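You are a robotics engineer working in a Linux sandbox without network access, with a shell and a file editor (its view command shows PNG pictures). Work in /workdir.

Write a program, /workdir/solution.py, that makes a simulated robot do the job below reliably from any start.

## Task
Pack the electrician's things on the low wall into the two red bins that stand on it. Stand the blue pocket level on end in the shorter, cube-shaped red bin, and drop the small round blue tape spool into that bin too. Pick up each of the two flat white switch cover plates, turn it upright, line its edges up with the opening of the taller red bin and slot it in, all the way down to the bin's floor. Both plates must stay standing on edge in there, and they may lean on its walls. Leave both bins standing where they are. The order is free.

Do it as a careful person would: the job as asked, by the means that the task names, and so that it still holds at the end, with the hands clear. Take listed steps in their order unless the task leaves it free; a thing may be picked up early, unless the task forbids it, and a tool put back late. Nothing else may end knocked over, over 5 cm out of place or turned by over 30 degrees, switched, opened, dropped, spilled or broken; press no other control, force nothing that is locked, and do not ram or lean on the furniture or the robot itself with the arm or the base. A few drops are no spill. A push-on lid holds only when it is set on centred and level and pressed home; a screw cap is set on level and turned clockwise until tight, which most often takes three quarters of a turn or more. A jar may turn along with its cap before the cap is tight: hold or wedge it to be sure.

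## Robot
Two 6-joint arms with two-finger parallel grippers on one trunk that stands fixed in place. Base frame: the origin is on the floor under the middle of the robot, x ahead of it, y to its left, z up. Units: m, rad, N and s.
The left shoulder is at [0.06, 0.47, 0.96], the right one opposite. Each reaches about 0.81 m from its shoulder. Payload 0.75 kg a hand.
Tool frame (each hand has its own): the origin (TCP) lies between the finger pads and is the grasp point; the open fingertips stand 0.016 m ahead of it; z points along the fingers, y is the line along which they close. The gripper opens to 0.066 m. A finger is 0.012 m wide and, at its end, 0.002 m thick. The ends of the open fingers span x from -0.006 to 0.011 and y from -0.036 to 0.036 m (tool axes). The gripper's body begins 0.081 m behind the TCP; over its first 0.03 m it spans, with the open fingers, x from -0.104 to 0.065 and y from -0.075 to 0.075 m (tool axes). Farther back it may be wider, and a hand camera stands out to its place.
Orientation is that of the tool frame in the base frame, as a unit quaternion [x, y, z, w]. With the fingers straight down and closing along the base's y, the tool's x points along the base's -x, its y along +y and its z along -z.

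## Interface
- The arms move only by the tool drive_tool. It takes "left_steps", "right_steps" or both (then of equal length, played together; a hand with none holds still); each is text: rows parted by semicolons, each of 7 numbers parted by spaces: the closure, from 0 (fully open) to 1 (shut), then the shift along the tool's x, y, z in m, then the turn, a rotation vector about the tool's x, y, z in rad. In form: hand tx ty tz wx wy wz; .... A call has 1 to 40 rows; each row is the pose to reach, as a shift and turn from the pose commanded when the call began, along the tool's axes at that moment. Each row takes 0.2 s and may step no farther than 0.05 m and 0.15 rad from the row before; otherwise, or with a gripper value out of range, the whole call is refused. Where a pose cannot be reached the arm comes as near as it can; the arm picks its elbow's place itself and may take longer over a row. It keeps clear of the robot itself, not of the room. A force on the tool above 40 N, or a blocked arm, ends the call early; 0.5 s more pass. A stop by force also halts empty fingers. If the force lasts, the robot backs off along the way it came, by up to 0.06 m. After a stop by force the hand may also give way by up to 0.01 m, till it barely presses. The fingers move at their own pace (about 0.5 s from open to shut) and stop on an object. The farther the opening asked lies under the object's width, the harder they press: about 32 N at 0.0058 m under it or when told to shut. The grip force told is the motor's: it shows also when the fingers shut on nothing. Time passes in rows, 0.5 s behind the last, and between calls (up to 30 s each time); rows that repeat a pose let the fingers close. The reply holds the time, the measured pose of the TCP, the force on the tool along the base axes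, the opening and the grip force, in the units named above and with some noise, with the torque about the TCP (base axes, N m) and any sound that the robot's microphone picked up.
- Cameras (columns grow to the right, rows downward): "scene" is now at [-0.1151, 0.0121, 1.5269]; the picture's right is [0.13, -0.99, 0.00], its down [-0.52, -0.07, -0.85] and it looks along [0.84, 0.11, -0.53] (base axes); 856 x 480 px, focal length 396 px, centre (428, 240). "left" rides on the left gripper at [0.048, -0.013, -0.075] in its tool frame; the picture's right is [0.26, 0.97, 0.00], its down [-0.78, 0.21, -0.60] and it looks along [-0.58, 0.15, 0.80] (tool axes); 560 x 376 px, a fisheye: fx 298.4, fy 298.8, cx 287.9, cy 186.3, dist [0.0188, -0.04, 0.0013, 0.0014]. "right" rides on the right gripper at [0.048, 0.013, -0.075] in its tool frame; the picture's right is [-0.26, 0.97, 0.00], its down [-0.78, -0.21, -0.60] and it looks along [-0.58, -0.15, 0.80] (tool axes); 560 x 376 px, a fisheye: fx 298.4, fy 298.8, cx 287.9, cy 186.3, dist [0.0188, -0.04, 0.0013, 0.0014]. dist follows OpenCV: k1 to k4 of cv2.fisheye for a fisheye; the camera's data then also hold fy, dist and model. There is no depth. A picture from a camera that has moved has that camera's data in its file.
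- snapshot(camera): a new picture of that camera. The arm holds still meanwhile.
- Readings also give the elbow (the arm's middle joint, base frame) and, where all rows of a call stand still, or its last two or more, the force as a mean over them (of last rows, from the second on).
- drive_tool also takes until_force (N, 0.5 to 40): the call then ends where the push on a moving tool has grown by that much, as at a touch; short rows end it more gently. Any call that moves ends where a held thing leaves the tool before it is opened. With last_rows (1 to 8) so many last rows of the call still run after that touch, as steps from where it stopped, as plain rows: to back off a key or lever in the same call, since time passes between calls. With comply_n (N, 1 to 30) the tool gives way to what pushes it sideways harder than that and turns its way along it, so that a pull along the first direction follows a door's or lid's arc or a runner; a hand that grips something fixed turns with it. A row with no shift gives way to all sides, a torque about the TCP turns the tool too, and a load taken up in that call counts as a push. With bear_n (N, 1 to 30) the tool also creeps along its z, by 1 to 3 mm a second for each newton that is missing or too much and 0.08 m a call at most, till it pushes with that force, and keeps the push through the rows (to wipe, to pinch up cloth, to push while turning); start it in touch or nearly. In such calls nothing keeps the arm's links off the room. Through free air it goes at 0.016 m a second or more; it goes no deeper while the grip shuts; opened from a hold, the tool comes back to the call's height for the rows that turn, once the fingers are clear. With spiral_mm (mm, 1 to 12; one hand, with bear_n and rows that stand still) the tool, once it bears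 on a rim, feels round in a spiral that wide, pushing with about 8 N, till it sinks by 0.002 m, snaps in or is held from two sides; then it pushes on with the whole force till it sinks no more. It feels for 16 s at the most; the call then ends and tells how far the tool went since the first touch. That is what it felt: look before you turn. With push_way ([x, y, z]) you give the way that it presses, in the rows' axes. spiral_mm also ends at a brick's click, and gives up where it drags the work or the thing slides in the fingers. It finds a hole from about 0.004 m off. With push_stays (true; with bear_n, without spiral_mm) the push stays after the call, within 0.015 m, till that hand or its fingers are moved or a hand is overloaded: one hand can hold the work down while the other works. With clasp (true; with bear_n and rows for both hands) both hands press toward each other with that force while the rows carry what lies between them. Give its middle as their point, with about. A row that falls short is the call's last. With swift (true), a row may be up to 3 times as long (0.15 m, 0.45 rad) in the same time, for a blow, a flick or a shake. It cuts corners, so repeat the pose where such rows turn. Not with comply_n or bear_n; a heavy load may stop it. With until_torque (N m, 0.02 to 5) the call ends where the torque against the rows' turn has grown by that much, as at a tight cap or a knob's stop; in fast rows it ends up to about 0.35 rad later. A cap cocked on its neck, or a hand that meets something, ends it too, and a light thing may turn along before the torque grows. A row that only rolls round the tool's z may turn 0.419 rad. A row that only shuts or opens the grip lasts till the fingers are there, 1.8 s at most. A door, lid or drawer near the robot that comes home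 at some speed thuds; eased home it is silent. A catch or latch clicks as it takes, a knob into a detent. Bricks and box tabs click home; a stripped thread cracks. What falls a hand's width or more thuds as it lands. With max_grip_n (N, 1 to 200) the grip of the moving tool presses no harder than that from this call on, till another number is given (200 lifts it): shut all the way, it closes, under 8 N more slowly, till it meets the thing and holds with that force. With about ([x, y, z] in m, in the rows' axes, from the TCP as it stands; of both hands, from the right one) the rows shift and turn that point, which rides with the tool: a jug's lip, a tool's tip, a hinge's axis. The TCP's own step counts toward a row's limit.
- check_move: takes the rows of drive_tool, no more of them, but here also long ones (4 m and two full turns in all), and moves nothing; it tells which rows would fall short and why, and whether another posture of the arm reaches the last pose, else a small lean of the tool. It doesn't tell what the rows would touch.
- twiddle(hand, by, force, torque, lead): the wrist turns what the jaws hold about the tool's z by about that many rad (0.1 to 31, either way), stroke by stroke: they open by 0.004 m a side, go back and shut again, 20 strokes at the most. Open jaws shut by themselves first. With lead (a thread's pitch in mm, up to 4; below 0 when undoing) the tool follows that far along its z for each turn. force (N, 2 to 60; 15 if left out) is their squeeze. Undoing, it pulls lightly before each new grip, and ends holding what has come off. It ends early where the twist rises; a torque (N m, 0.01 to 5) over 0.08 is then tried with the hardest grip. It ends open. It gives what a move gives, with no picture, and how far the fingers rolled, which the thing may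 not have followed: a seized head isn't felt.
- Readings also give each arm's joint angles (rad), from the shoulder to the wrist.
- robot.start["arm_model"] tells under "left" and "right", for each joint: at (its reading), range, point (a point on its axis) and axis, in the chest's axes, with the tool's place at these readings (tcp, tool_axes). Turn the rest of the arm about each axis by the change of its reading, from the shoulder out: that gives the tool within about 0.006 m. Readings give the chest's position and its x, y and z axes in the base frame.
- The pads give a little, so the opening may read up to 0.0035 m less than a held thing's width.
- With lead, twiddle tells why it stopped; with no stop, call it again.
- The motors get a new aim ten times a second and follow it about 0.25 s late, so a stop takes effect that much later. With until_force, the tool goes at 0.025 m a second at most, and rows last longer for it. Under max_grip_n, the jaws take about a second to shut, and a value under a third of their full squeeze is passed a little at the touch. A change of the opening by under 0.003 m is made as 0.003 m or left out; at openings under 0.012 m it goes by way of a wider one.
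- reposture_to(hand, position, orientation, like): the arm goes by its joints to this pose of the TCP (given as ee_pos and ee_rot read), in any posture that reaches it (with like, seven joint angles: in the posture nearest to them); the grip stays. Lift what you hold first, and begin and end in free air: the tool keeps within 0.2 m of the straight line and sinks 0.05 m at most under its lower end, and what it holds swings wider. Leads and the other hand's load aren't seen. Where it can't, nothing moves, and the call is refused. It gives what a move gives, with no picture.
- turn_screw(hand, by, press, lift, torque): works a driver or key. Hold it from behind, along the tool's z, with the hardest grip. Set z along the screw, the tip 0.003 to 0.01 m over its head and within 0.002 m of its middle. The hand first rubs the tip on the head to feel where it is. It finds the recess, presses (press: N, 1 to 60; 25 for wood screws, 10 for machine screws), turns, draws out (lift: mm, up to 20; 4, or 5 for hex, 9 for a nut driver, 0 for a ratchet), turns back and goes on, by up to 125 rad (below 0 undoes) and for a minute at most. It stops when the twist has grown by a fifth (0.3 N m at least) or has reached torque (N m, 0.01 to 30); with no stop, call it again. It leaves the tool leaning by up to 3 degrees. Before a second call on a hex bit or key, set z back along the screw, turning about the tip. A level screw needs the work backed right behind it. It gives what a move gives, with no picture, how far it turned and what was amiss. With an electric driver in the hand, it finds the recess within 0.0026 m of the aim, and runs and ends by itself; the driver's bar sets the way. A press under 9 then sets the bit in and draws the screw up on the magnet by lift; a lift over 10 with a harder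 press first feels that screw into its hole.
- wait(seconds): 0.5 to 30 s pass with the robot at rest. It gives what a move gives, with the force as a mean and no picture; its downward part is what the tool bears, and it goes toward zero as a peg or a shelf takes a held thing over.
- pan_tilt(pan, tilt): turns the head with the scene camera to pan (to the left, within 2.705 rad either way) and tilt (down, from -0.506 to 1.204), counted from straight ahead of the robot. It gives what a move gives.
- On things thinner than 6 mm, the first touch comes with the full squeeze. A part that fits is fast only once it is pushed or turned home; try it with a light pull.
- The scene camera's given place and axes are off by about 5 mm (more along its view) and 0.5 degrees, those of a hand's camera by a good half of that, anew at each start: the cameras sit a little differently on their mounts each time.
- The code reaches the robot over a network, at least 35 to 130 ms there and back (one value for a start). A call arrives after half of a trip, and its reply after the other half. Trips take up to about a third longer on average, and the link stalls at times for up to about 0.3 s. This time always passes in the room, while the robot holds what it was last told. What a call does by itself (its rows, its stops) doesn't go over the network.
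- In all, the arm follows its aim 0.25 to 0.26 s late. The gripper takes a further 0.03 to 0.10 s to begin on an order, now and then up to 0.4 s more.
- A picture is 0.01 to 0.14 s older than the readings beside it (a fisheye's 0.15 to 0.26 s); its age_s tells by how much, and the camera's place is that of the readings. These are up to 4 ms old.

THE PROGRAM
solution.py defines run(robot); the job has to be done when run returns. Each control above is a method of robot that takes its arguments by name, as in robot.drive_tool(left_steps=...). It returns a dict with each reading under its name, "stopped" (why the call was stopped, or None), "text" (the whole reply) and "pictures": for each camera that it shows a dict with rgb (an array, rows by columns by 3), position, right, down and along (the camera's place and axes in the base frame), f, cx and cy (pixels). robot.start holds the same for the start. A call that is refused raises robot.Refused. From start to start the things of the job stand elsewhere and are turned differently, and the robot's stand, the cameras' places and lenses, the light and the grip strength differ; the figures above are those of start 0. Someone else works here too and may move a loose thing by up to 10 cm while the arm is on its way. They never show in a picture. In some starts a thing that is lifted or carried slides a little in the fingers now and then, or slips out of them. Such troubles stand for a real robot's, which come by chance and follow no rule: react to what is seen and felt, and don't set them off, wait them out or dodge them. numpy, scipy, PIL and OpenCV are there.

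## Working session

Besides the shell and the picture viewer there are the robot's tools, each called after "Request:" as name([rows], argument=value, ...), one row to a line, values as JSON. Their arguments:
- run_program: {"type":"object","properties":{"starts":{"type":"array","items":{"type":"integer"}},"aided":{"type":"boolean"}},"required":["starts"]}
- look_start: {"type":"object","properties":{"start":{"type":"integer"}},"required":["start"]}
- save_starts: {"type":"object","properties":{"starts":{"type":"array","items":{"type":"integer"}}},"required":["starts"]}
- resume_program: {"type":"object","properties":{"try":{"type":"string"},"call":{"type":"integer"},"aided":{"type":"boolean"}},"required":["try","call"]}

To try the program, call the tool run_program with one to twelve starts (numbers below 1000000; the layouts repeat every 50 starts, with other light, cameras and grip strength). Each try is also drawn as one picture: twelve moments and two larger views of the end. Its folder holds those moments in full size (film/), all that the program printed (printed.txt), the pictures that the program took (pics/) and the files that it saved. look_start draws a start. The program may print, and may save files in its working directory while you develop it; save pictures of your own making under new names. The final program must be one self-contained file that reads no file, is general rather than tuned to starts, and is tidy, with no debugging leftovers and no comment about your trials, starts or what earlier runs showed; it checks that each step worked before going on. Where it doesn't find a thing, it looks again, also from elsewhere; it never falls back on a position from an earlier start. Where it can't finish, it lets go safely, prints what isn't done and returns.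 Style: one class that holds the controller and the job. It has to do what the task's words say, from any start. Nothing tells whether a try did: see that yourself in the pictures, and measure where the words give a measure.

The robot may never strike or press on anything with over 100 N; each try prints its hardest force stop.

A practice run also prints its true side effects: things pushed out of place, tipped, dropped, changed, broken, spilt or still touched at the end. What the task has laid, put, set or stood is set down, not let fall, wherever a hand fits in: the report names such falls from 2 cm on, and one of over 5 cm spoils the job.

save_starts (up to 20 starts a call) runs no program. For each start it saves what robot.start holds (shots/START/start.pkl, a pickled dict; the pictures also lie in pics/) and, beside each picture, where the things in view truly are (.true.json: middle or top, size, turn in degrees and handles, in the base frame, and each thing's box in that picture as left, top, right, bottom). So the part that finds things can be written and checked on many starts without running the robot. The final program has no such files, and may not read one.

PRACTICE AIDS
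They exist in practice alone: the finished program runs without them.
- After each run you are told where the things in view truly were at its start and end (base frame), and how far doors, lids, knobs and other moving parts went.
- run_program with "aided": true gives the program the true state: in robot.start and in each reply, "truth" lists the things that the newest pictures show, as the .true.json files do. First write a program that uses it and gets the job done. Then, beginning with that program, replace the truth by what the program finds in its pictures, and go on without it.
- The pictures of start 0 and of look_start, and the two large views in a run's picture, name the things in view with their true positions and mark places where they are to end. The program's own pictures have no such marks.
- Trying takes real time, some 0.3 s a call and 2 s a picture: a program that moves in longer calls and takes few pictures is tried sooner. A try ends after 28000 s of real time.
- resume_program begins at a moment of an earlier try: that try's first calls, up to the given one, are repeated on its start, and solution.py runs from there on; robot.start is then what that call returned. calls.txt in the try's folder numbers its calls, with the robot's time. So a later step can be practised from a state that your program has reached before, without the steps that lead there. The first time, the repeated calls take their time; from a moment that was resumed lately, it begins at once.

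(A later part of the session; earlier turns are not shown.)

```bash
cd /workdir/dev; sed -n 1,330p p2_ctrl.py
```

```text
class Packer:
    """The controller and the job."""

    MOUNT = {"scene": slice(0, 6), "left": slice(6, 12), "right": slice(12, 18)}
    JOINTS = {"left": slice(18, 24), "right": slice(24, 30)}
    NAMES = ("wall", "tall bin", "cube bin", "level", "spool", "first plate", "second plate")

    def __init__(self, robot):
        self.robot = robot
        self.reading = robot.start
        self.arms = {hand: self.read_arm(hand) for hand in HANDS}
        self.angles = {hand: self.read_joints(hand) for hand in HANDS}
        self.things = {name: Record(name=name, model=MODELS.get("plate" if "plate" in name else name),
                                    slot=slice(30 + 6 * k, 36 + 6 * k), pose=None, holder=None,
                                    packed=False, done=False, least=0.45, searches=0,
                                    missed=None, touched=False, was_at=None, lay_at=None, stand=None, inside=None)
                       for k, name in enumerate(self.NAMES)}
        self.wall, self.tall, self.cube, self.level, self.spool, *self.plates = self.things.values()
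        spread = [0.005] * 3 + [0.6 * DEG] * 3 + ([0.002, 0.002, 0.004] + [0.35 * DEG] * 3) * 2
        spread += [*JOINT_ERRORS] * 2 + [0] * 6 * len(self.things)
        self.state = np.zeros(len(spread))
        self.covariance = np.diag(np.square(spread))
        self.gains = {}
        self.span, self.clutter = (0.0, 0.0), []
        self.upset = False

    # ------------------------------------------------------------ the arms' geometry

    def read_arm(self, hand):
        model = self.robot.start["arm_model"][hand]
        shoulder, elbow, wrist = (np.array(model["point"][k]) for k in (1, 3, 5))
        upper, fore = elbow - shoulder, wrist - elbow
        limits, q = np.delete(np.array(model["range"]), 2, 0), np.delete(self.reading[f"{hand}_joint angles"], 2)
        return Record(shoulder=shoulder + np.round(self.reading["chest position"], 3),
                      upper=np.linalg.norm(upper), fore=np.linalg.norm(fore),
                      palm=np.linalg.norm(model["tcp"] - wrist),
                      crook=model["at"][3] - math.acos(unit(upper) @ unit(fore)),
                      sense=model["axis"][0][2], low=limits[:, 0] + 0.02, high=limits[:, 1] - 0.02,
                      aim=None, goal=q, ways=np.zeros(6), trim=np.zeros(6),
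                      gap=FULL_GAP, calibrated_at=q, way_out=[], calibrated=False, side=1)

    def read_joints(self, hand):
        """The joint readings, refined by the finer reading of the tool's position."""
        q = np.delete(self.reading[f"{hand}_joint angles"], 2)
        here = self.links(hand, q)[2][:3, 3]
        slope = np.array([self.links(hand, q + 1e-5 * way)[2][:3, 3] - here for way in np.eye(6)]).T * 1e5
        return q + np.linalg.pinv(slope, rcond=0.1) @ (self.reading[f"{hand}_ee_pos"] - here)

    def joints(self, hand):
        return self.angles[hand]

    def links(self, hand, q):
        """Poses of the upper arm, the forearm and the tool."""
        arm = self.arms[hand]
        upper = frame(arm.shoulder, Z * arm.sense * q[0]) @ spin(Y, q[1] + arm.crook)
        fore = upper @ frame(Z * arm.upper, Y * (q[2] - arm.crook))
        wrist = fore @ frame(Z * arm.fore, Z * arm.sense * q[3]) @ spin(Y, q[4])
        return upper, fore, wrist @ frame(Z * arm.palm, Z * arm.sense * q[5])

    def tool_at(self, hand, q, state=None):
        """Where the tool truly is when the joints read q."""
        return self.links(hand, q + (self.state if state is None else state)[self.JOINTS[hand]])[2]

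    def tool(self, hand):
        return self.tool_at(hand, self.joints(hand))

    def postures(self, hand, pose):
        """The joint readings that put the tool at a pose."""
        arm = self.arms[hand]
        wrist = pose[:3, 3] - pose[:3, 2] * arm.palm - arm.shoulder
        cosine = (wrist @ wrist - arm.upper ** 2 - arm.fore ** 2) / (2 * arm.upper * arm.fore)
        if not -0.99 < cosine < math.cos(0.12):
            return []
        bend, heading = math.acos(cosine), heading_of(wrist)
        lean = (math.atan2(math.hypot(wrist[0], wrist[1]), wrist[2])
                - math.atan2(arm.fore * math.sin(bend), arm.upper + arm.fore * cosine))
        rest = (spin(Z, heading) @ spin(Y, lean + bend))[:3, :3].T @ pose[:3, :3]
        found = []
        for flip in (1, -1):
            q = np.array([arm.sense * heading, lean - arm.crook, bend + arm.crook,
                          arm.sense * math.atan2(flip * rest[1, 2], flip * rest[0, 2]),
                          flip * math.acos(max(-1.0, min(1.0, rest[2, 2]))),
                          arm.sense * math.atan2(flip * rest[2, 1], -flip * rest[2, 0])])
            q -= self.state[self.JOINTS[hand]]
            if np.all(q > arm.low) and np.all(q < arm.high):
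                found.append(q)
        return found

    def posture(self, hand, pose, near):
        return min(self.postures(hand, pose), key=lambda q: np.abs(q - near).sum(), default=None)

    def trace(self, hand, poses, start):
        """Joint readings along a path from a posture, or None if the arm can't follow it."""
        path = [start]
        for pose in poses:
            q = self.posture(hand, pose, path[-1])
            if q is None or np.abs(q - path[-1]).max() > 0.7:
                return None
            path.append(q)
        return path[1:]

    def entry(self, hand, poses):
        """The easiest posture from which the arm can follow a path, with its cost, or None."""
        arm, path = self.arms[hand], subdivided(poses, 0.025, 0.2)
        traces = [self.trace(hand, path, q) for q in self.postures(hand, poses[0])]
        entries = [Record(q=trace[0], cost=max(self.strain(hand, q) for q in trace)) for trace in traces
                   if trace and all(q[2] > arm.crook + 0.3 and self.leeway(hand, q) > 0.05 for q in trace)]
        return min(entries, key=lambda entry: entry.cost, default=None)

    def leeway(self, hand, q):
        """How far the joints are from the ends of their ranges."""
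        return min(np.min(q - self.arms[hand].low), np.min(self.arms[hand].high - q))

    def strain(self, hand, q):
        """A cost for postures that are twisted, stretched or near the wrist's dead point."""
        return (0.0004 * abs(q[3]) + 0.0001 * abs(q[5]) + 0.01 * max(0, 0.3 - abs(q[4]))
                + 0.01 * max(0, 0.5 - q[2] + self.arms[hand].crook) + 0.01 * max(0, 0.29 - self.leeway(hand, q)))

    # ------------------------------------------------------------ what stands in the way

    def place(self, thing):
        return self.tool(thing.holder) @ thing.pose if thing.holder else thing.pose

    def held(self, hand):
        return next((thing for thing in self.things.values() if thing.holder == hand), None)

    def obstacles(self, *but, wall=True):
        bodies = [placed(thing.model.body, thing.pose) for thing in self.things.values()
                  if thing.pose is not None and not thing.holder and thing is not self.wall
                  and not any(thing is other for other in but)]
        if wall:
            bodies.append(placed(WALL, self.wall.pose))
        return joined(bodies + self.clutter)

    def fence_off(self):
        """Keeps the hands away from whatever stands on the wall beyond the job's things."""
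        for thing in self.things.values():
            if thing.model and thing.pose is not None and not thing.holder:
                along = placed(thing.model.body, thing.pose).points[:, 1]
                self.span = min(self.span[0], along.min()), max(self.span[1], along.max())
        near = self.wall.pose[0, 3]
        self.clutter = [solid(box((near - 0.01, end + side * start, WALL_TOP),
                                  (near + WALL_WIDTH + 0.01, end + side * 0.5, WALL_TOP + height)), 0.015)
                        for side, end in zip((-1, 1), self.span) for start, height in ((0.006, 0.075), (0.13, 0.35))]

    # ------------------------------------------------------------ moving

    def lag(self, hand, q, ways):
        """How far the joints come to rest beyond their aim, by weight and by friction."""
        upper, fore, tool = self.links(hand, q)
        out = unit(np.cross(upper[:3, 1], Z))
        wrist = tool[:3, 3] - tool[:3, 2] * self.arms[hand].palm
        elbow_out, wrist_out, tool_out = ((point - upper[:3, 3]) @ out for point in (fore[:3, 3], wrist, tool[:3, 3]))
        at_shoulder = 0.010 * elbow_out + 0.022 * wrist_out + 0.018 * tool_out + 0.005
        at_elbow = 0.008 * (wrist_out + tool_out - 2 * elbow_out)
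        sag = np.array([0, at_shoulder, at_elbow, 0, 0.02 * (tool_out - wrist_out), 0])
        return sag - ways * np.array([0.002, 0.68 * at_shoulder, 0.005, 0.003, 0.004, 0.005])

    def aim_for(self, hand, q):
        """The joint aims that bring the arm from its last goal to q."""
        arm = self.arms[hand]
        arm.ways = np.where(np.abs(q - arm.goal) > 0.001, np.sign(q - arm.goal), arm.ways)
        arm.goal = q
        return q + arm.trim - self.lag(hand, q, arm.ways)

    def order(self, control, **arguments):
        reply = getattr(self.robot, control)(**arguments)
        if "left_ee_pos" in reply:
            self.reading = reply
            self.angles = {hand: self.read_joints(hand) for hand in HANDS}
        return reply

    def drive(self, hand, aims, **options):
        """Sends tool poses as rows, with the opening last asked for."""
        arm = self.arms[hand]
        aims = subdivided([arm.aim] + aims, 0.045, 0.14)[1:]
        for k in range(0, len(aims), 40):
            steps = [inverse(arm.aim) @ aim for aim in aims[k:k + 40]]
            rows = [[1 - arm.gap / FULL_GAP, *step[:3, 3], *turn_of(step)] for step in steps]
            text = "; ".join(" ".join(f"{value:.5f}" for value in row) for row in rows)
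            reply = self.order("drive_tool", **{f"{hand}_steps": text}, **options)
            arm.aim = arm.aim @ steps[-1]
            if reply["stopped"]:
                self.lose_aim(hand)
                raise Setback(f"the {hand} arm was stopped: {reply['stopped']}")

    def lose_aim(self, hand):
        """After a stop the arm aims at about where it is."""
        arm = self.arms[hand]
        arm.goal, arm.ways, arm.trim = self.joints(hand), np.zeros(6), np.zeros(6)
        arm.aim = self.links(hand, arm.goal - self.lag(hand, arm.goal, arm.ways))[2]

    def follow(self, hand, poses, speed=0.08):
        """Moves the tool along straight lines through the poses."""
        arm = self.arms[hand]
        path = subdivided([self.tool_at(hand, arm.goal)] + poses, speed * 0.2, speed * 1.2)
        postures = self.trace(hand, [between(*path[:2], 0.3), *path[1:]], arm.goal)
        if postures is None:
            raise Setback(f"a path is out of the {hand} arm's reach")
        aims = [self.links(hand, self.aim_for(hand, q))[2] for q in postures]
        self.drive(hand, aims + aims[-1:])

    def settle(self, hand, tolerance=0.002):
        """Corrects the aim till the readings are at the goal."""
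        arm = self.arms[hand]
        for _ in range(3):
            q = self.joints(hand)
            distance, angle = apart(self.tool_at(hand, q), self.tool_at(hand, arm.goal))
            if distance < tolerance and angle < 8 * tolerance:
                return
            short = np.where(np.abs(arm.goal - q) > 0.002, arm.goal - q, 0)
            onward = short * arm.ways >= 0
            arm.trim = np.clip(arm.trim + np.where(onward, 0.8, 0.4) * short, -0.02, 0.02)
            arm.ways = np.where(onward | (np.abs(short) < 0.004), arm.ways, -arm.ways)
            self.drive(hand, [self.links(hand, self.aim_for(hand, arm.goal))[2]] * 2)

    def set_gap(self, hand, gap, **options):
        arm = self.arms[hand]
        arm.gap = gap
        self.drive(hand, [arm.aim] * 3, **options)

    def swing(self, hand, q, stride=0.9):
        """Moves by the joints, in stretches short enough to stay on the planned path.

        A shoulder that turns back has its friction taken up first, or the tool would dip as it sets off.
        """
        arm = self.arms[hand]
        start = arm.goal
        count = max(1, math.ceil(np.max(np.abs(q - start) * [1, 1, 1, 0.7, 1, 0.4]) / stride))
        arm.trim = np.zeros(6)
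        turns_back = arm.ways[1] > 0 and q[1] < start[1] - 0.03
        if turns_back:
            arm.ways[1] = -1
        for k in range(0 if turns_back else 1, count + 1):
            reached, stop = arm.goal, start + (q - start) * k / count
            aim = self.aim_for(hand, stop)
            pose = self.links(hand, aim)[2]
            try:
                reply = self.order("reposture_to", hand=hand, position=pose[:3, 3].tolist(),
                                   orientation=Rotation.from_matrix(pose[:3, :3]).as_quat().tolist(),
                                   like=np.insert(aim, 2, 0).tolist())
            except self.robot.Refused as refusal:
                arm.goal = reached
                if stride < 0.15:
                    raise Setback(f"the {hand} arm refused a move: {refusal}") from None
                self.swing(hand, stop, stride / 2.5)
                continue
            arm.aim = pose
            if reply["stopped"]:
                self.lose_aim(hand)
                raise Setback(f"the {hand} arm was stopped: {reply['stopped']}")

    def hops(self, hand, start, goal, point):
        """Ways from start to goal that keep a point of the tool, as seen from above, on the line between."""
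        arm = self.arms[hand]

        def spot(q):
            return carried(self.tool_at(hand, q), point)

        def bent(q, target):
            for _ in range(5):
                slope = np.array([spot(q + 1e-4 * way) - spot(q) for way in np.eye(6)[:3]]).T * 1e4
                q = q + np.r_[np.clip(np.linalg.pinv(slope, rcond=0.05) @ (target - spot(q)), -0.3, 0.3), 0, 0, 0]
                q = np.clip(q, np.maximum(arm.low, [-9, -9, arm.crook + 0.3, -9, -9, -9]), arm.high)
            return q

        a, b, found = spot(start), spot(goal), []
        shares = np.linspace(0, 1, max(5, math.ceil(np.abs(goal - start).max() / 0.6) + 2))[1:-1]
        rises = ((0, 2), (0, 1), (0, 0.5), (0.03, 0.5), (0.06, 0.5), (0.1, 0.5))
        for (up, power), (sets_off, arrives) in itertools.product(rises, ((0, 1), (0.3, 1), (0.2, 0.75))):
            targets = [a + (b - a) * [s, ramp(s, sets_off, arrives), s ** power] + Z * up * math.sin(math.pi * s) ** 0.5
                       for s in shares]
            found.append((0.05 * up + 0.002 * (2 - power),
                          [bent(start + (goal - start) * s, target) for s, target in zip(shares, targets)]))
        return found

    def route(self, hand, start, goal):
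        """Postures from start to goal between which the hand and its load stay clear."""
        obstacles, load = self.obstacles(), self.held(hand)
        model = hand_model(hand, round(max(self.arms[hand].gap, self.reading[f"{hand}_finger_gap"]) * 1000))
        if load:
            model = joined([model, placed(load.model.body, load.pose)])

        def room_at(q):
            return clearance(placed(model, self.tool_at(hand, q)), obstacles, 0.04)

        def detours(q):
            shifts = ((0, 0.05), (0, 0.1), (0, 0.16), (0.06, 0.03), (0.06, 0.1), (0.13, 0.06), (0.2, 0.15))
            moved = [(back, up, self.posture(hand, frame((-back, 0, up)) @ self.tool_at(hand, q), q))
                     for back, up in shifts]
            return [(0.02 * up + 0.04 * back, via) for back, up, via in moved if via is not None]

        @lru_cache(maxsize=None)
        def stretch(a, b):
            a, b = np.array(a), np.array(b)
            count = math.ceil(np.abs(b - a) @ [0.6, 0.6, 0.5, 0.2, 0.3, 0.12] / 0.04) + 2
            return min(room_at(q) for q in np.linspace(a, b, count))

        def rate(vias, _):
            stops = [tuple(q) for q in (start, *vias, goal)]
            return Record(stops=[*vias, goal], clearance=min(map(stretch, stops, stops[1:])))

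        first, middle, last = detours(start), detours((start + goal) / 2), detours(goal)
        candidates = [(0, [])] + [(cost, [via]) for cost, via in first + middle + last]
        candidates += [(a + b, [one, two]) for (a, one), (b, two) in itertools.product(first, last)]
        if load and np.abs(goal - start).max() > 0.25:
            candidates = [(cost + 0.012, vias) for cost, vias in candidates]
            candidates += self.hops(hand, start, goal, load.pose[:3, 3])
        enough = min(0.035, room_at(start), room_at(goal))
        best = best_of(candidates, rate, enough, min(0.012, enough - 0.004))
        if not best:
            raise Setback(f"no clear way for the {hand} arm")
        return best.stops

    def travel(self, hand, q):
        for stop in self.route(hand, self.arms[hand].goal, q):
            self.swing(hand, stop)

    def parking(self, hand):
        y = self.arms[hand].shoulder[1]
        return self.postures(hand, frame((0.27, y + math.copysign(0.08, y), 1.16)) @ pointing(0, 0))[0]

    # ------------------------------------------------------------ the filter

    def put(self, thing, pose, spread, holder=None):
        """Starts a thing's estimate afresh, in the base frame or in that of the hand that holds it."""
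        thing.pose, thing.holder = pose, holder
        self.covariance[thing.slot] = self.covariance[:, thing.slot] = 0
        self.blur(thing.slot, spread)
```

```bash
cd /workdir/dev; sed -n 330,640p p2_ctrl.py
```

```text
    def blur(self, slot, spread):
        self.covariance[slot, slot] += np.diag(np.square(spread))

    def doubt(self, thing, shift, turn):
        """Allows that a thing on the wall has slid and turned."""
        self.blur(thing.slot, [shift, shift, 0, 0, 0, turn])

    def distrust(self, hand):
        """Has an arm calibrated anew, from other viewpoints."""
        slot, arm = self.JOINTS[hand], self.arms[hand]
        self.covariance[slot] = self.covariance[:, slot] = 0
        self.blur(slot, JOINT_ERRORS)
        self.blur(self.MOUNT["scene"], [0.002] * 3 + [0.2 * DEG] * 3)
        for thing in self.loose():
            self.doubt(thing, 0.003, 2 * DEG)
        arm.calibrated, arm.side = False, -arm.side

    @staticmethod
    def corrected(thing, state):
        """A thing's pose with its part of a state; held things turn about the grip."""
        error = state[thing.slot]
        pivot = np.zeros(3) if thing.holder else thing.pose[:3, 3]
        return frame(pivot + error[:3], error[3:]) @ frame(-pivot) @ thing.pose

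    def poses_in(self, view, state):
        """The camera's pose and the things' poses that a state stands for."""
        tools = {hand: self.tool_at(hand, view.joints[hand], state) for hand in HANDS}
        mount = state[self.MOUNT[view.camera]]
        camera = tools.get(view.camera, np.eye(4)) @ view.mount @ frame(mount[:3], mount[3:])
        return [camera] + [tools.get(thing.holder, np.eye(4)) @ self.corrected(thing, state)
                           for thing in self.things.values() if thing.pose is not None]

    def take(self, camera):
        """A new picture, in colours set by the wall's wood, with the robot's own parts masked."""
        self.order("wait", seconds=0.5)
        picture = self.order("snapshot", camera=camera)["pictures"][camera]
        told = frame(picture["position"])
        told[:3, :3] = Rotation.from_matrix(np.array([picture[k] for k in ("right", "down", "along")]).T).as_matrix()
        joints = {hand: self.joints(hand) for hand in HANDS}
        lens = Record(focal=np.array([picture["f"], picture.get("fy", picture["f"])]),
                      centre=np.array([picture["cx"], picture["cy"]]) - 0.5, dist=picture.get("dist"))
        mount = told if camera == "scene" else inverse(self.links(camera, joints[camera])[2]) @ told
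        view = Record(camera=camera, lens=lens, mount=mount, joints=joints, image=picture["rgb"].astype(np.float32))
        pose = self.poses_in(view, self.state)[0]
        height, width = view.image.shape[:2]
        grid = np.dstack(np.meshgrid(np.arange(1.5, width, 4), np.arange(1.5, height, 4)))
        rays = rays_of(lens, pose, grid.reshape(-1, 2))
        covered = np.zeros(len(rays), bool)
        for hand in HANDS:
            upper, fore, tool = self.links(hand, joints[hand] + self.state[self.JOINTS[hand]])
            parts = [placed(fingers_model(round(self.reading[f"{hand}_finger_gap"] * 1000)), tool)]
            if hand != camera:
                parts += [placed(palm_model(hand), tool), placed(LINK, fore), placed(LINK, upper)]
            covered |= np.isfinite(first_hit(joined(parts), pose[:3, 3], rays, 0.003 if hand == camera else 0.005))
        if lens.dist is not None:
            covered |= rays @ pose[:3, 2] < math.cos(1.0)
        view.free = cv2.resize(1 - covered.reshape(grid.shape[:2]).astype(np.float32), (width, height))
        if self.wall.pose is not None:
            self.balance(view, pose)
        return view

    def balance(self, view, camera):
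        """Sets a picture's colours by the wall's top where it is bare: the warmest there that isn't red."""
        eye = camera[:3, 3]
        along = eye[1] * (view.camera != "scene") + np.linspace(-0.35, 0.35, 100)
        spots = carried(self.wall.pose, np.array([[x, y, 0] for x in (0.035, 0.06, 0.085) for y in along]))
        pixels = project(view.lens, camera, spots)[None]
        rgb, bare = sampled(view.image, pixels)[0] + 1, sampled(view.free, pixels)[0] > 0.99
        for thing in self.things.values():
            if thing.model and thing.pose is not None:
                bare &= np.isinf(first_hit(placed(thing.model.body, self.place(thing)), eye, unit(spots - eye), 0.006))
        rgb = rgb[bare & (rgb[:, 0] < 1.7 * rgb[:, 1]) & (rgb[:, 1] > 25)]
        if len(rgb) > 40 and eye[2] > WALL_TOP + 0.08:
            warmth = rgb[:, 0] / rgb[:, 2]
            self.gains[view.camera] = WOOD / np.median(rgb[warmth > 0.85 * np.percentile(warmth, 85)], axis=0)
        view.image *= np.asarray(self.gains.get(view.camera, 1), np.float32)

    def outline(self, view, camera, thing, pose, others):
        """The points of a thing's outline that the picture should show, with pixels and normals."""
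        eye = camera[:3, 3]
        if thing is self.wall:
            edge = inverse(pose) @ [*eye, 1]
            along = edge[1] + np.tan(np.linspace(-1.2, 1.2, 80)) * math.hypot(edge[0], edge[2])
            points = carried(pose, np.outer(along[(np.abs(along) < 0.7) & (edge[0] < -0.012) & (edge[2] > 0)], Y))
            ways, inward = np.tile(Y, (len(points), 1)), X + Z
        else:
            parts = [silhouette(eye, carried(pose, skin), view.lens.focal[0]) for skin in skins_in(view, thing.model)]
            if len(parts) == 2:
                for k, (points, ways) in enumerate(list(parts)):
                    alone = np.isinf(first_hit(placed(thing.model.hulls[1 - k], pose), eye, unit(points - eye), 0.0004))
                    parts[k] = points[alone], ways[alone]
            points, ways = (np.vstack(part) for part in zip(*parts))
            inward = pose[:3, 3] - points
        pixels = project(view.lens, camera, points)
        normals = unit(project(view.lens, camera, points + ways * 1e-4) - pixels)[:, ::-1] * [1, -1]
        normals *= -np.sign(np.sum(normals * (project(view.lens, camera, points + inward * 1e-3) - pixels), 1))[:, None]
        shown = (points - eye) @ camera[:3, 2] > 0.02
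        if thing.model is MODELS["plate"] and not thing.holder:
            shown &= unit(eye - pose[:3, 3])[2] > 0.35
        if shown.any():
            shown &= sampled(view.free, pixels[:, None] + normals[:, None] * [[-3], [3]]).min(1) > 0.99
            for body in others:
                hit = first_hit(body, eye, unit(points - eye), 0.001)
                shown &= hit > np.linalg.norm(points - eye, axis=1) - 0.004
        return points[shown], pixels[shown], normals[shown]

    def fit(self, view, only=None):
        """Fits the outlines to a picture; gives the new state and how well each thing matches."""
        known = [thing for thing in self.things.values() if thing.pose is not None]
        values, vectors = np.linalg.eigh(self.covariance)
        root = (vectors * np.sqrt(np.maximum(values, 0)))[:, values > 1e-12]
        before = np.array(self.poses_in(view, self.state))
        steps = [np.array(self.poses_in(view, self.state + 1e-3 * way)) @ np.linalg.inv(before) for way in root.T]
        twists = np.array([np.column_stack([s[:, :3, 3], s[:, [2, 0, 1], [1, 2, 0]]]) for s in steps]).T * 1e3
        amounts, dropped = np.zeros(root.shape[1]), set()
        for stage, widest in enumerate((45, 30, 20, 12, 7, 4, 3, 3)):
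            camera, *poses = self.poses_in(view, self.state + root @ amounts)
            bodies = [thing.model and placed(thing.model.body, pose) for thing, pose in zip(known, poses)]
            if camera[2, 3] < WALL_TOP + 0.01:
                bodies[0] = placed(WALL, poses[0])
            slopes, misses, weights, noises, reaches, report = [], [], [], [], [], {}
            for k, (thing, pose) in enumerate(zip(known, poses)):
                if not any(thing is other for other in only) if only else thing.packed and thing is not self.level:
                    continue
                others = [body for j, body in enumerate(bodies) if j != k and body
                          and (j * k == 0 or apart(pose, poses[j])[0] < 0.4)]
                points, pixels, normals = self.outline(view, camera, thing, pose, others)
                report[thing.name] = Record(match=0.0, worst=0.0, shown=0)
                if len(points) < 4:
                    continue
                pull = np.column_stack([np.sum((project(view.lens, camera, points + 1e-5 * axis) - pixels) * normals, 1)
                                        for axis in (X, Y, Z)]) * 1e5
                slope = np.hstack([pull, np.cross(points, pull)]) @ (twists[:, k + 1] - twists[:, 0])
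                reach = round(np.clip(2.5 * np.linalg.norm(slope, axis=1).max() + 2, 3, widest))
                colour = thing.model.colour if thing.model else "wall"
                miss, plain, lit = find_edges(view, pixels, normals, colour, reach)
                noise = np.hypot(0.45, 0.0005 * np.linalg.norm(pull, axis=1))
                good = plain > 0.3
                agreement = good * np.exp(-0.5 * (miss / (1.5 * noise)) ** 2)
                report[thing.name] = verdict(agreement, lit | good, unit(pull) @ pose[:3, :2])
                if stage == 6 and report[thing.name].match < 0.3:
                    dropped.add(thing.name)
                if thing.name not in dropped:
                    slopes.append(slope[good])
                    misses.append(miss[good] + slope[good] @ amounts)
                    weights.append(plain[good] * min(0.35, 16 / len(points)))
                    noises.append(noise[good])
                    reaches.append(np.full(good.sum(), reach))
            information = np.eye(len(amounts))
            if not slopes:
                amounts = 0 * amounts
                break
            slope, miss, weight, noise, reach = map(np.concatenate, (slopes, misses, weights, noises, reaches))
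            for narrowing in (2, 4, 6, 8):
                scale = np.maximum(reach / narrowing, noise)
                trust = weight / scale ** 2 / (1 + ((miss - slope @ amounts) / (2 * scale)) ** 2) ** 2
                information = np.eye(len(amounts)) + slope.T @ (slope * trust[:, None])
                amounts = np.linalg.solve(information, slope.T @ (trust * miss))
        return Record(state=self.state + root @ amounts, covariance=root @ np.linalg.solve(information, root.T),
                      report=report, surprise=amounts @ amounts)

    def absorb(self, view):
        """Takes what a picture tells into the filter."""
        for hand, arm in self.arms.items():
            moved = min(1.0, np.abs(view.joints[hand] - arm.calibrated_at).max())
            self.blur(self.JOINTS[hand], np.array([0.05, 0.08, 0.1, 0.2, 0.2, 0.2]) * DEG * math.sqrt(moved))
            arm.calibrated_at = view.joints[hand]
        result = self.fit(view)
        self.state, self.covariance = result.state, result.covariance
        for thing in (thing for thing in self.things.values() if thing.pose is not None):
            thing.pose = self.corrected(thing, self.state)
            self.state[thing.slot] = 0
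            if thing.packed and thing is not self.level and self.tall.pose is not None:
                thing.pose = self.tall.pose @ thing.inside
            elif thing is not self.wall and not thing.holder:
                self.doubt(thing, 0.0003, 0.2 * DEG)
        return view

    def sight_fingers(self, hand):
        """Finds how a hand's camera sits on its mount, from where it shows the open fingers."""
        view, slot = self.take(hand), self.MOUNT[hand]
        view.free[:] = 1
        points, ways = [], []
        for side, k in itertools.product((-1, 1), (0, 2, 3)):
            a, b = (FINGER_OUTLINE[k:k + 2] + Y * self.reading[f"{hand}_finger_gap"] / 2) * [1, side, 1]
            points += list(np.linspace(a, b, 12)[1:-1])
            ways += [side * unit(a - b)] * 10
        points, ways = np.array(points), np.array(ways)

        def pixels_at(error, shift=0.0):
            return project(view.lens, view.mount @ frame(error[:3], error[3:]), points + shift * ways)

        error, prior = np.zeros(6), np.linalg.inv(self.covariance[slot, slot])
        for reach in (25, 20, 12, 8, 5, 3):
            pixels = pixels_at(error)
            normals = unit(pixels_at(error, 1e-4) - pixels)[:, ::-1] * [1, -1]
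            miss, plain, _ = find_edges(view, pixels, normals, "dark", reach)
            shifts = np.array([pixels_at(error + 1e-6 * way) - pixels for way in np.eye(6)])
            slope = np.sum(shifts * normals, -1).T * 1e6
            miss += slope @ error
            for scale in (reach, reach / 3, reach / 5):
                trust = 0.2 * (plain > 0.2) / scale ** 2 / (1 + ((miss - slope @ error) / scale) ** 2) ** 2
                information = prior + slope.T @ (slope * trust[:, None])
                error = np.linalg.solve(information, slope.T @ (trust * miss))
        if np.mean((plain > 0.2) & (np.abs(miss - slope @ error) < 1)) > 0.7:
            self.state[slot], self.covariance[slot, slot] = error, np.linalg.inv(information)

    def look(self, camera):
        return self.absorb(self.take(camera))

    def trial(self, view, thing, pose, spread):
        """Starts a thing afresh at a pose; tells how well the picture bears that out, and the pose fitted."""
        self.put(thing, pose, spread, thing.holder)
        result = self.fit(view, [thing])
        seen = result.report[thing.name]
        seen.score = seen.match * seen.shown / (seen.shown + 10) - 0.002 * result.surprise
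        seen.pose = self.corrected(thing, result.state)
        return seen

    def choose(self, view, thing, poses, spread):
        """Starts a thing afresh at whichever of some poses the picture bears out best."""
        best = max((self.trial(view, thing, pose, spread) for pose in poses), key=lambda trial: trial.score)
        self.put(thing, best.pose, spread, thing.holder)
        return best

    # ------------------------------------------------------------ finding things

    def find_wall(self, view):
        """The wall's near edge, where its white face meets its darker top."""
        camera = self.poses_in(view, self.state)[0]
        xs, ys = np.arange(0.35, 0.8, 0.002), np.linspace(-0.4, 0.4, 81)
        spots = np.array([[x, y, WALL_TOP] for x in xs for y in ys])
        bright = np.median(sampled(view.image, project(view.lens, camera, spots).reshape(len(xs), -1, 2)).sum(-1), 1)
        edge = xs[np.argmin(gaussian_filter1d(bright, 1.5, order=1))]
        self.put(self.wall, frame((edge, 0, WALL_TOP)), [0.008, 0, 0, 0, 0, 0])
        self.balance(view, camera)

    def sightings(self, view, model):
        """Poses on the wall at which a model covers a blot of its colour, best first."""
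        camera = self.poses_in(view, self.state)[0]
        likely = likeness(model.colour, view.image)
        if model.colour == "pale":
            likely *= ramp(view.image.sum(-1), 270, 360)
        middle, height = self.wall.pose[0, 3] + WALL_WIDTH / 2, WALL_TOP + model.size[2] / 2
        yaws = [0] if model is MODELS["spool"] else np.arange(0, 90 if model is MODELS["cube bin"] else 180, 10) * DEG
        found = []
        for y, yaw in itertools.product(np.arange(-0.75, 0.76, 0.05), yaws):
            pose = frame((middle, y, height), Z * yaw)
            sight = carried(inverse(camera), pose[:3, 3])
            if unit(sight)[2] < 0.65:
                continue
            outline = project(view.lens, camera, carried(pose, np.vstack(skins_in(view, model))))
            scores, shifts = blot_match(likely, outline, 22 if view.camera == "scene" else 50)
            if scores.max() < 0.4:
                continue
            rays = rays_of(view.lens, camera, project(view.lens, camera, pose[None, :3, 3]) + shifts)
            spots = camera[:3, 3] + rays * (height - camera[2, 3]) / rays[:, 2:]
            scores[(np.abs(spots[:, 0] - middle) > WALL_WIDTH / 2) | (np.abs(spots[:, 1] - y) > 0.028)] = 0
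            k = np.argmax(scores)
            score = scores[k]
            if model.colour == "pale":
                slot = carried(frame(spots[k], Z * yaw), np.outer([-0.007, 0, 0.007], X))
                score += 0.15 * (1 - sampled(likely, project(view.lens, camera, slot)[None]).mean()) - 0.1
            if score > 0.4:
                found.append((score, frame(spots[k], Z * yaw)))
        return sorted(found, key=lambda pair: -pair[0])

    def offers(self, view, thing, spread):
        """A thing's likeliest places in a picture, each with a score."""
        spots, found = [], []
        for score, pose in self.sightings(view, thing.model):
            if len(spots) < 5 and all(apart(pose, other)[0] > 0.025 for _, other in spots):
                spots.append((score, pose))
        spots += [(0.4, other.was_at) for other in self.loose()
                  if other.model is thing.model and other.was_at is not None]
        for (score, pose), turn in itertools.product(spots, (0, 90 * DEG) if thing is self.tall else (0,)):
            trial = self.trial(view, thing, pose @ spin(Z, turn), spread)
            if trial.score > (0.35 if score > 0.4 else 0.5):
                found.append((trial.score + score, trial.pose))
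        thing.pose = None
        return found

    def taken(self, thing, pose):
        """Whether a place belongs to another thing that looks like this one."""
        body = placed(thing.model.body, pose)
        return any(apart(pose, other.pose)[0] < {"red": 0.08, "pale": 0.06, "blue": 0.03}[thing.model.colour]
                   or thing.model.colour == "blue" and clearance(body, placed(other.model.body, other.pose)) < -0.004
                   for other in self.things.values()
                   if other.model and other.model.colour == thing.model.colour and other.pose is not None
                   and not other.holder)

    def find(self, view, wanted):
        """Finds things anew in a picture; gives those that aren't there."""
        spread = [0.007, 0.005, 0, 0, 0, 5 * DEG]
        for thing in wanted:
            thing.pose = thing.holder = None
        for colour in ("red", "blue", "pale"):
            group = [thing for thing in wanted if thing.model.colour == colour]
            kinds = {id(thing.model): thing for thing in group}
            offers = {kind: self.offers(view, thing, spread) for kind, thing in kinds.items()}
            ranked = [(*offer, thing) for thing in group for offer in offers[id(thing.model)]]
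            for _, pose, thing in sorted(ranked, key=lambda offer: -offer[0]):
                if thing.pose is None and not self.taken(thing, pose):
                    self.put(thing, pose, spread)
        self.absorb(view)
        return [thing for thing in wanted if thing.pose is None]
```

```bash
cd /workdir/dev; cat off.py t20.py; cut -c1-170 ../runs/036_start172/debug.txt | grep -nE "Setback|STOP|SLOT|TRUTH|PLAN" | head -70
```

```text
import pickle,sys,json,copy
exec(open('/workdir/dev/p1_base.py').read()+open('/workdir/dev/p2_ctrl.py').read()+open('/workdir/dev/p3_job.py').read()+open('/workdir/dev/p4_exec.py').read()+open('/workdir/dev/devtools.py').read())
np.set_printoptions(precision=2,suppress=True,linewidth=200)
class Fake:
    Refused=Exception
    def __init__(s,st): s.start=st
def load(run):
    import glob
    L=pickle.load(open(glob.glob(f'/workdir/runs/{run}'+('' if 'start' in run else '*')+'/log.pkl')[0],'rb'))
    for r in L['views']:
        r['view'].image=r['view'].image.astype(np.float32); r['view'].free=r['view'].free.astype(np.float32)
    return L
def restore(L,r):
    P=Packer(Fake(L['start'])); P.reading=r['reading']; P.state=r['state'].copy(); P.covariance=r['cov'].copy()
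    for k,(p,h) in r['things'].items(): P.things[k].pose=p; P.things[k].holder=h
    return P
def truthlist(v): return v.truth if isinstance(v.truth,list) else (v.truth or {}).get('things',[])
def at(run,n):
    L=run if isinstance(run,dict) else load(run); r=[r for r in L['views'] if r['n']==n][0]; P=restore(L,r); v=r['view']; P.angles=v.joints
    for k,x in r.get('extra',{}).items(): P.things[k].packed=x['packed']; P.things[k].inside=x['inside']; P.things[k].stand=x['stand']
    for h in HANDS: P.arms[h].goal=v.joints[h]
    first=[q for q in L['views'] if q['n']>3][0]
    ys=[placed(P.things[k].model.body,p).points[:,1] for k,(p,h) in first['things'].items() if p is not None and k!='wall' and not h]
    P.span=(min(y.min() for y in ys),max(y.max() for y in ys))
    P.fence_off()
    return P,v
exec(open('/workdir/dev/off.py').read())
np.set_printoptions(precision=3,suppress=True,linewidth=200)
L=load(sys.argv[1]); a,b=int(sys.argv[2]),int(sys.argv[3]); h=sys.argv[4] if len(sys.argv)>4 else 'right'
for e in L['log']:
    if a<=e['n']<=b:
        r=e['reply']; R=Rotation.from_quat(r[h+'_ee_rot']).as_matrix()
        print(e['n'],e['control'],r['time_s'],np.array(r[h+'_ee_pos']),'z',R[:,2],'y',R[:,1],'F',r[h+'_contact_force'],'gap',r[h+'_finger_gap'],'q',np.delete(r[h+'_joint angles'],2),'goal',e['goal'][h],r.get('stopped'))
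        if e['control']=='drive_tool': print('      ',str(e['args'])[:400])
5:  PLAN level 0.1s ('cl 0.0120', array([ 0.76,  0.8 ,  0.79, -0.48,  1.57,  1.86]), '', '', '')
11:  PLAN cube bin 0.0s ('cl 0.0131', array([ 0.47,  0.36,  1.27, -0.97,  1.2 , -1.7 ]), '', '', '')
21:   TRUTH v14 [('pocket l', (0.608, 0.363, 0.961), -153.0), ('parts bi', (0.573, 0.366, 0.919), 40.0)]
23:  PLAN spool 0.0s ('cl 0.0115', array([0.68, 0.77, 0.89, 0.06, 0.98, 0.02]), '', '', '')
31:  PLAN cube bin 0.8s ('cl 0.0052', array([0.17, 0.18, 1.57, 0.06, 0.88, 0.03]), '', '', '')
39:   TRUTH v21 [('pocket l', (0.608, 0.363, 0.961), -147.0), ('thread t', (0.556, 0.374, 0.882), -60.0), ('parts bi', (0.573, 0.366, 0.919), 40.0)]
45:  PLAN second plate 0.2s ('cl 0.0123', array([0.31, 0.69, 0.93, 0.07, 1.55, 0.46]), '', '', '')
51:  PLAN second plate 0.1s ('cl 0.0101', array([0.31, 0.66, 0.99, 0.07, 1.52, 0.88]), '', '', '')
57:  PLAN second plate 0.0s ('cl 0.0055', array([ 0.7 ,  0.42,  2.47,  0.91, -1.38, -1.85]), '', '', '')
69:  PLAN tall bin 0.3s None
70:Setback: the right hand finds no way to reach the tall bin
72:  PLAN second plate 0.1s ('cl 0.0113', array([ 0.51,  0.43,  2.44,  0.56, -1.29, -1.77]), '', '', '')
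78:Setback: the second plate can't be slotted in as it is held
80:  PLAN second plate 0.1s ('cl 0.0101', array([0.33, 0.61, 1.08, 0.05, 1.47, 1.42]), '', '', '')
87:  PLAN second plate 0.0s ('cl 0.0102', array([-0.08,  0.43,  2.42, -0.88, -1.38,  1.76]), '', '', '')
99:  PLAN tall bin 2.2s ('cl 0.0016', array([ 0.6 ,  0.39,  0.91, -0.14,  1.19, -2.79]), array([266.,  -3.]), 'drop 1', 'hold 26')
105:   STOP 292 stopped in row 4 (right hand): the force on the tool passed its limit at 40 N (the readings are from after the stop); the commanded pose is now the measured o
106:Setback: the right arm was stopped: stopped in row 4 (right hand): the force on the tool passed its limit at 40 N (the readings are from after the stop); the commanded po
107:   STOP 296 stopped in row 5 (right hand): the force on the tool passed its limit at 40 N (the readings are from after the stop); the commanded pose is now the measured o
108:Setback: the right arm was stopped: stopped in row 5 (right hand): the force on the tool passed its limit at 40 N (the readings are from after the stop); the commanded po
109:   STOP 298 stopped in row 3 (right hand): the force on the tool passed its limit at 40 N (the readings are from after the stop); the commanded pose is now the measured o
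110:Setback: the right arm was stopped: stopped in row 3 (right hand): the force on the tool passed its limit at 40 N (the readings are from after the stop); the commanded po
112:  PLAN second plate 0.0s ('cl 0.0149', array([ 0.12,  0.45,  2.39, -0.52, -1.3 ,  1.69]), '', '', '')
118:  PLAN first plate 4.4s ('cl 0.0105', array([0.05, 0.56, 1.17, 0.07, 1.44, 0.02]), '', '', '')
125:  PLAN first plate 0.4s ('cl 0.0108', array([0.05, 0.52, 1.24, 0.06, 1.4 , 0.65]), '', '', '')
131:  PLAN first plate 0.3s ('cl 0.0125', array([0.06, 0.5 , 1.28, 0.06, 1.38, 0.94]), '', '', '')
137:  PLAN first plate 0.0s ('cl 0.0143', array([-0.47,  0.43,  2.44, -1.1 , -1.45,  1.77]), '', '', '')
149:  PLAN tall bin 0.8s ('cl 0.0016', array([ 0.59,  0.43,  0.84, -0.14,  1.18, -2.83]), array([266.,  -3.]), 'drop 1', 'hold 26')
154:Setback: a path is out of the right arm's reach
156:  PLAN first plate 0.1s ('cl 0.0135', array([-0.24,  0.43,  2.45, -0.72, -1.38,  1.71]), '', '', '')
162:Setback: the first plate can't be slotted in as it is held
164:  PLAN first plate 0.0s ('cl 0.0115', array([-0.46,  0.43,  2.43, -1.09, -1.43,  1.78]), '', '', '')
176:  PLAN tall bin 1.2s ('cl 0.0027', array([ 0.6 ,  0.58,  0.58, -0.14,  1.38, -2.85]), array([266.,  -3.]), 'drop 1', 'hold 31')
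180:   STOP 521 stopped in row 3 (right hand): the force on the tool passed its limit at 40 N (the readings are from after the stop); the commanded pose is now the measured o
181:Setback: the right arm was stopped: stopped in row 3 (right hand): the force on the tool passed its limit at 40 N (the readings are from after the stop); the commanded po
187:  PLAN tall bin 1.0s ('cl 0.0016', array([ 0.61,  0.38,  0.93, -0.15,  1.14, -2.77]), array([266.,  -3.]), 'drop 1', 'hold 28')
194:   STOP 570 stopped in row 6 (right hand): the force on the tool passed its limit at 40 N (the readings are from after the stop); the commanded pose is now the measured o
195:Setback: the right arm was stopped: stopped in row 6 (right hand): the force on the tool passed its limit at 40 N (the readings are from after the stop); the commanded po
196:   STOP 574 stopped in row 3 (right hand): the force on the tool passed its limit at 40 N (the readings are from after the stop); the commanded pose is now the measured o
197:Setback: the right arm was stopped: stopped in row 3 (right hand): the force on the tool passed its limit at 40 N (the readings are from after the stop); the commanded po
198:   STOP 576 stopped in row 4 (right hand): the force on the tool passed its limit at 40 N (the readings are from after the stop); the commanded pose is now the measured o
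199:Setback: the right arm was stopped: stopped in row 4 (right hand): the force on the tool passed its limit at 40 N (the readings are from after the stop); the commanded po
200:   STOP 578 stopped in row 5 (right hand): the force on the tool passed its limit at 40 N (the readings are from after the stop); the commanded pose is now the measured o
201:Setback: the right arm was stopped: stopped in row 5 (right hand): the force on the tool passed its limit at 40 N (the readings are from after the stop); the commanded po
202:   STOP 580 stopped in row 4 (right hand): the force on the tool passed its limit at 40 N (the readings are from after the stop); the commanded pose is now the measured o
203:Setback: the right arm was stopped: stopped in row 4 (right hand): the force on the tool passed its limit at 40 N (the readings are from after the stop); the commanded po
209:  PLAN tall bin 0.4s None
210:Setback: the right hand finds no way to reach the tall bin
212:  PLAN first plate 0.1s ('cl 0.0189', array([-0.27,  0.44,  2.44, -0.77, -1.38,  1.72]), '', '', '')
218:Setback: the first plate can't be slotted in as it is held
220:  PLAN first plate 0.0s ('cl 0.0086', array([ 0.49,  0.39,  2.56,  0.95, -1.42, -1.78]), '', '', '')
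232:  PLAN tall bin 1.0s ('cl 0.0016', array([ 0.61,  0.35,  1.  , -0.17,  1.08, -2.76]), array([266.,  -3.]), 'drop 1', 'hold 29')
243:   TRUTH v121 [('switch c', (0.572, -0.139, 0.933), -80.0), ('tall par', (0.571, -0.137, 0.939), 109.0)]
244:   SLOTTED first plate planned [266.  -3.] est [-0.  0. -6.] lean 0 true [-2. -0. -6.]
245:  PLAN second plate 0.1s ('cl 0.0118', array([0.34, 0.6 , 1.1 , 0.06, 1.47, 1.52]), '', '', '')
252:  PLAN second plate 0.0s ('cl 0.0106', array([ 0.06,  0.42,  2.47, -0.66, -1.36,  1.69]), '', '', '')
264:  PLAN tall bin 1.3s ('cl 0.0026', array([ 0.64,  0.51,  0.75, -0.16,  1.18, -2.85]), array([270.,  16.]), 'drop 11', 'hold 36')
268:  PLAN tall bin 1.4s ('cl 0.0026', array([ 0.65,  0.48,  0.81, -0.17,  1.15, -2.83]), array([270.,  16.]), 'drop 16', 'hold 36')
278:   TRUTH v139 [('switch c', (0.565, -0.122, 0.933), 113.0), ('switch c', (0.572, -0.139, 0.933), -118.0), ('tall par', (0.571, -0.137, 0.939), 109.0)]
279:   SLOTTED second plate planned [270.  16.] est [16. -0. -6.] lean 0 true [16.  1. -6.] [-2. -0. -6.]
```

```bash
cd /workdir/dev; python3 t20.py 036_start172 278 300 right | grep -v "^      " | cut -c1-250; sed -n 95,111p ../runs/036_start172/debug.txt | cut -c1-220
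```

```text
278 reposture_to 333.4 [ 0.551 -0.162  1.139] z [ 0.571  0.24  -0.785] y [ 0.282 -0.956 -0.087] F [-20.5, -15.5, -15.1] gap 0.0044 q [ 0.604  0.389  0.909 -0.14   1.189 -2.786] goal [ 0.605  0.393  0.906 -0.14   1.186 -2.786] None
279 wait 334.4 [ 0.551 -0.162  1.139] z [ 0.573  0.238 -0.784] y [ 0.283 -0.955 -0.084] F [-19.2, -13.9, -13.9] gap 0.0044 q [ 0.606  0.391  0.908 -0.141  1.189 -2.787] goal [ 0.605  0.393  0.906 -0.14   1.186 -2.786] None
281 wait 335.8 [ 0.551 -0.161  1.139] z [ 0.573  0.238 -0.784] y [ 0.283 -0.955 -0.084] F [-16.9, -13.0, -10.9] gap 0.0044 q [ 0.606  0.391  0.906 -0.141  1.189 -2.787] goal [ 0.605  0.393  0.906 -0.14   1.186 -2.786] None
283 drive_tool 337.5 [ 0.548 -0.16   1.142] z [ 0.517  0.259 -0.816] y [ 0.295 -0.949 -0.115] F [-24.3, -15.5, -15.9] gap 0.0044 q [ 0.592  0.429  0.815 -0.075  1.285 -2.819] goal [ 0.593  0.445  0.786 -0.083  1.3   -2.812] None
284 drive_tool 339.1 [ 0.554 -0.156  1.118] z [ 0.491  0.242 -0.837] y [ 0.292 -0.951 -0.103] F [-0.4, 0.7, 3.2] gap 0.0044 q [ 0.592  0.471  0.813 -0.077  1.281 -2.819] goal [ 0.592  0.479  0.803 -0.081  1.291 -2.811] None
285 wait 340.1 [ 0.554 -0.156  1.117] z [ 0.491  0.242 -0.837] y [ 0.292 -0.951 -0.103] F [1.3, 1.0, 4.3] gap 0.0044 q [ 0.592  0.471  0.813 -0.077  1.281 -2.819] goal [ 0.592  0.479  0.803 -0.081  1.291 -2.811] None
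287 drive_tool 342.2 [ 0.564 -0.149  1.086] z [ 0.415  0.196 -0.889] y [ 0.284 -0.956 -0.078] F [-26.8, -16.9, -14.6] gap 0.0044 q [ 0.59   0.614  0.641 -0.068  1.414 -2.829] goal [ 0.588  0.618  0.637 -0.071  1.411 -2.83 ] None
288 drive_tool 344.0 [ 0.572 -0.145  1.056] z [ 0.357  0.163 -0.92 ] y [ 0.288 -0.956 -0.058] F [-10.9, -7.7, -2.8] gap 0.0044 q [ 0.586  0.726  0.524 -0.063  1.491 -2.843] goal [ 0.587  0.73   0.519 -0.066  1.488 -2.842] None
289 wait 345.1 [ 0.572 -0.145  1.056] z [ 0.357  0.163 -0.92 ] y [ 0.288 -0.956 -0.058] F [-5.1, -2.3, 0.2] gap 0.0044 q [ 0.586  0.726  0.524 -0.063  1.491 -2.843] goal [ 0.587  0.73   0.519 -0.066  1.488 -2.842] None
291 drive_tool 347.1 [ 0.575 -0.142  1.024] z [ 0.312  0.137 -0.94 ] y [ 0.292 -0.955 -0.042] F [-25.3, -16.3, -11.2] gap 0.0044 q [ 0.586  0.789  0.504 -0.059  1.504 -2.852] goal [ 0.584  0.792  0.499 -0.061  1.503 -2.847] None
292 drive_tool 348.3 [ 0.576 -0.142  1.014] z [ 0.309  0.135 -0.941] y [ 0.285 -0.958 -0.044] F [-21.3, -14.7, -11.0] gap 0.0044 q [ 0.585  0.777  0.56  -0.058  1.463 -2.843] goal [ 0.584  0.779  0.624 -0.061  1.415 -2.835] stopped in row 4 (right ha
293 wait 349.9 [ 0.576 -0.142  1.014] z [ 0.309  0.135 -0.941] y [ 0.285 -0.958 -0.044] F [-19.5, -12.5, -9.9] gap 0.0044 q [ 0.585  0.777  0.559 -0.058  1.464 -2.843] goal [ 0.585  0.776  0.561 -0.058  1.464 -2.843] None
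294 drive_tool 351.1 [ 0.577 -0.143  1.02 ] z [ 0.313  0.133 -0.94 ] y [ 0.291 -0.956 -0.038] F [-29.9, -19.4, -11.6] gap 0.0044 q [ 0.585  0.799  0.496 -0.061  1.504 -2.854] goal [ 0.584  0.792  0.499 -0.061  1.503 -2.847] None
295 drive_tool 352.7 [ 0.576 -0.145  1.05 ] z [ 0.358  0.16  -0.92 ] y [ 0.28  -0.958 -0.058] F [-4.0, -2.7, -9.1] gap 0.0044 q [ 0.585  0.744  0.511 -0.065  1.487 -2.838] goal [ 0.587  0.73   0.519 -0.066  1.488 -2.842] None
296 drive_tool 354.6 [ 0.569 -0.148  1.08 ] z [ 0.41   0.19  -0.892] y [ 0.277 -0.958 -0.076] F [16.5, 11.4, 11.2] gap 0.0044 q [ 0.586  0.641  0.614 -0.072  1.421 -2.826] goal [ 0.588  0.621  0.636 -0.07   1.415 -2.829] stopped in row 5 (right hand)
297 wait 356.1 [ 0.569 -0.148  1.08 ] z [ 0.41   0.19  -0.892] y [ 0.277 -0.958 -0.076] F [14.1, 10.0, 9.6] gap 0.0044 q [ 0.586  0.641  0.614 -0.072  1.421 -2.826] goal [ 0.587  0.641  0.614 -0.072  1.421 -2.826] None
298 drive_tool 357.5 [ 0.568 -0.149  1.079] z [ 0.407  0.188 -0.894] y [ 0.281 -0.957 -0.074] F [16.8, 11.3, 10.8] gap 0.0044 q [ 0.586  0.635  0.625 -0.07   1.419 -2.827] goal [ 0.588  0.621  0.636 -0.07   1.415 -2.829] stopped in row 3 (right hand)
299 wait 359.1 [ 0.568 -0.149  1.079] z [ 0.409  0.189 -0.893] y [ 0.281 -0.957 -0.074] F [13.1, 9.3, 8.3] gap 0.0044 q [ 0.586  0.635  0.627 -0.07   1.419 -2.827] goal [ 0.587  0.635  0.625 -0.07   1.419 -2.827] None
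300 drive_tool 360.3 [ 0.567 -0.149  1.079] z [ 0.406  0.19  -0.894] y [ 0.286 -0.955 -0.073] F [17.9, 13.1, 4.3] gap 0.0044 q [ 0.586  0.635  0.627 -0.068  1.419 -2.834] goal [ 0.588  0.621  0.636 -0.07   1.415 -2.829] None
   ROUTE [(548, -282, 911), (551, -289, 919), (555, -295, 926), (558, -302, 933), (562, -308, 940), (565, -315, 948), (568, -321, 955), (572, -327, 962), (575, -334, 969), (579, -340, 977)]
   ROUTE [(579, -340, 977), (579, -340, 976), (579, -340, 977), (579, -340, 977), (579, -340, 976), (579, -340, 976), (579, -340, 977), (579, -340, 976), (579, -340, 976), (579, -340, 977), (579, -340, 977)]
   SHOWN v53 0.97/0.97/28
 v53 c267 scene sur 0 wall 0.99/44; tall 0.92/59 (11,7,1,-0°); cube 0.81/44 (10,13,0,-1°); leve 0.83/27 (11,11,-1,-43°); firs 0.92/34 (10,6,-0,-0°); seco 0.97/28 (12,6,-2,2°);
  PLAN tall bin 2.2s ('cl 0.0016', array([ 0.6 ,  0.39,  0.91, -0.14,  1.19, -2.79]), array([266.,  -3.]), 'drop 1', 'hold 26')
   ROUTE [(580, -337, 971), (578, -317, 1023), (577, -298, 1045), (575, -278, 1060), (573, -259, 1072), (572, -239, 1081), (570, -220, 1088), (568, -200, 1093), (567, -181, 1096), (565, -161, 1096), (564, -142, 1085)]
 v54 c280 right sur 27 tall 0.91/41 (10,6,1,-1°); cube 0.89/63 (10,13,0,-1°); leve 0.73/20 (10,11,-1,-43°); firs 0.92/39 (10,6,-0,-0°); seco 0.92/31 (9,5,-2,0°);
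 v55 c282 scene sur 2 wall 0.99/40; tall 0.91/55 (10,6,1,-1°); cube 0.82/44 (10,13,0,-1°); leve 0.80/28 (10,11,-1,-43°); firs 0.92/34 (10,6,-0,-0°); seco 0.82/26 (10,6,-1,0°);
 v56 c286 right sur 9 tall 0.92/59 (9,6,1,-1°); cube 0.93/60 (10,13,0,-1°); leve 0.91/12 (10,11,-1,-43°); firs 0.98/38 (10,6,-0,-0°); seco 0.99/30 (9,5,-2,-1°);
 v57 c290 right sur 15 tall 0.95/75 (8,5,1,-1°); cube 0.84/20 (10,13,0,-1°); firs 0.97/31 (9,6,-0,-0°); seco 0.73/21 (6,4,1,4°);
   STOP 292 stopped in row 4 (right hand): the force on the tool passed its limit at 40 N (the readings are from after the stop); the commanded pose is now the measured one
Setback: the right arm was stopped: stopped in row 4 (right hand): the force on the tool passed its limit at 40 N (the readings are from after the stop); the commanded pose is now the measured one
   STOP 296 stopped in row 5 (right hand): the force on the tool passed its limit at 40 N (the readings are from after the stop); the commanded pose is now the measured one
Setback: the right arm was stopped: stopped in row 5 (right hand): the force on the tool passed its limit at 40 N (the readings are from after the stop); the commanded pose is now the measured one
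   STOP 298 stopped in row 3 (right hand): the force on the tool passed its limit at 40 N (the readings are from after the stop); the commanded pose is now the measured one
Setback: the right arm was stopped: stopped in row 3 (right hand): the force on the tool passed its limit at 40 N (the readings are from after the stop); the commanded pose is now the measured one
 v58 c306 scene sur 2 wall 0.99/40; tall 0.90/54 (11,7,1,1°); cube 0.80/44 (10,13,0,-1°); leve 0.80/28 (10,11,-1,-43°); firs 0.92/34 (9,6,-0,-0°); seco 0.76/26 (8,6,2,1°);
```

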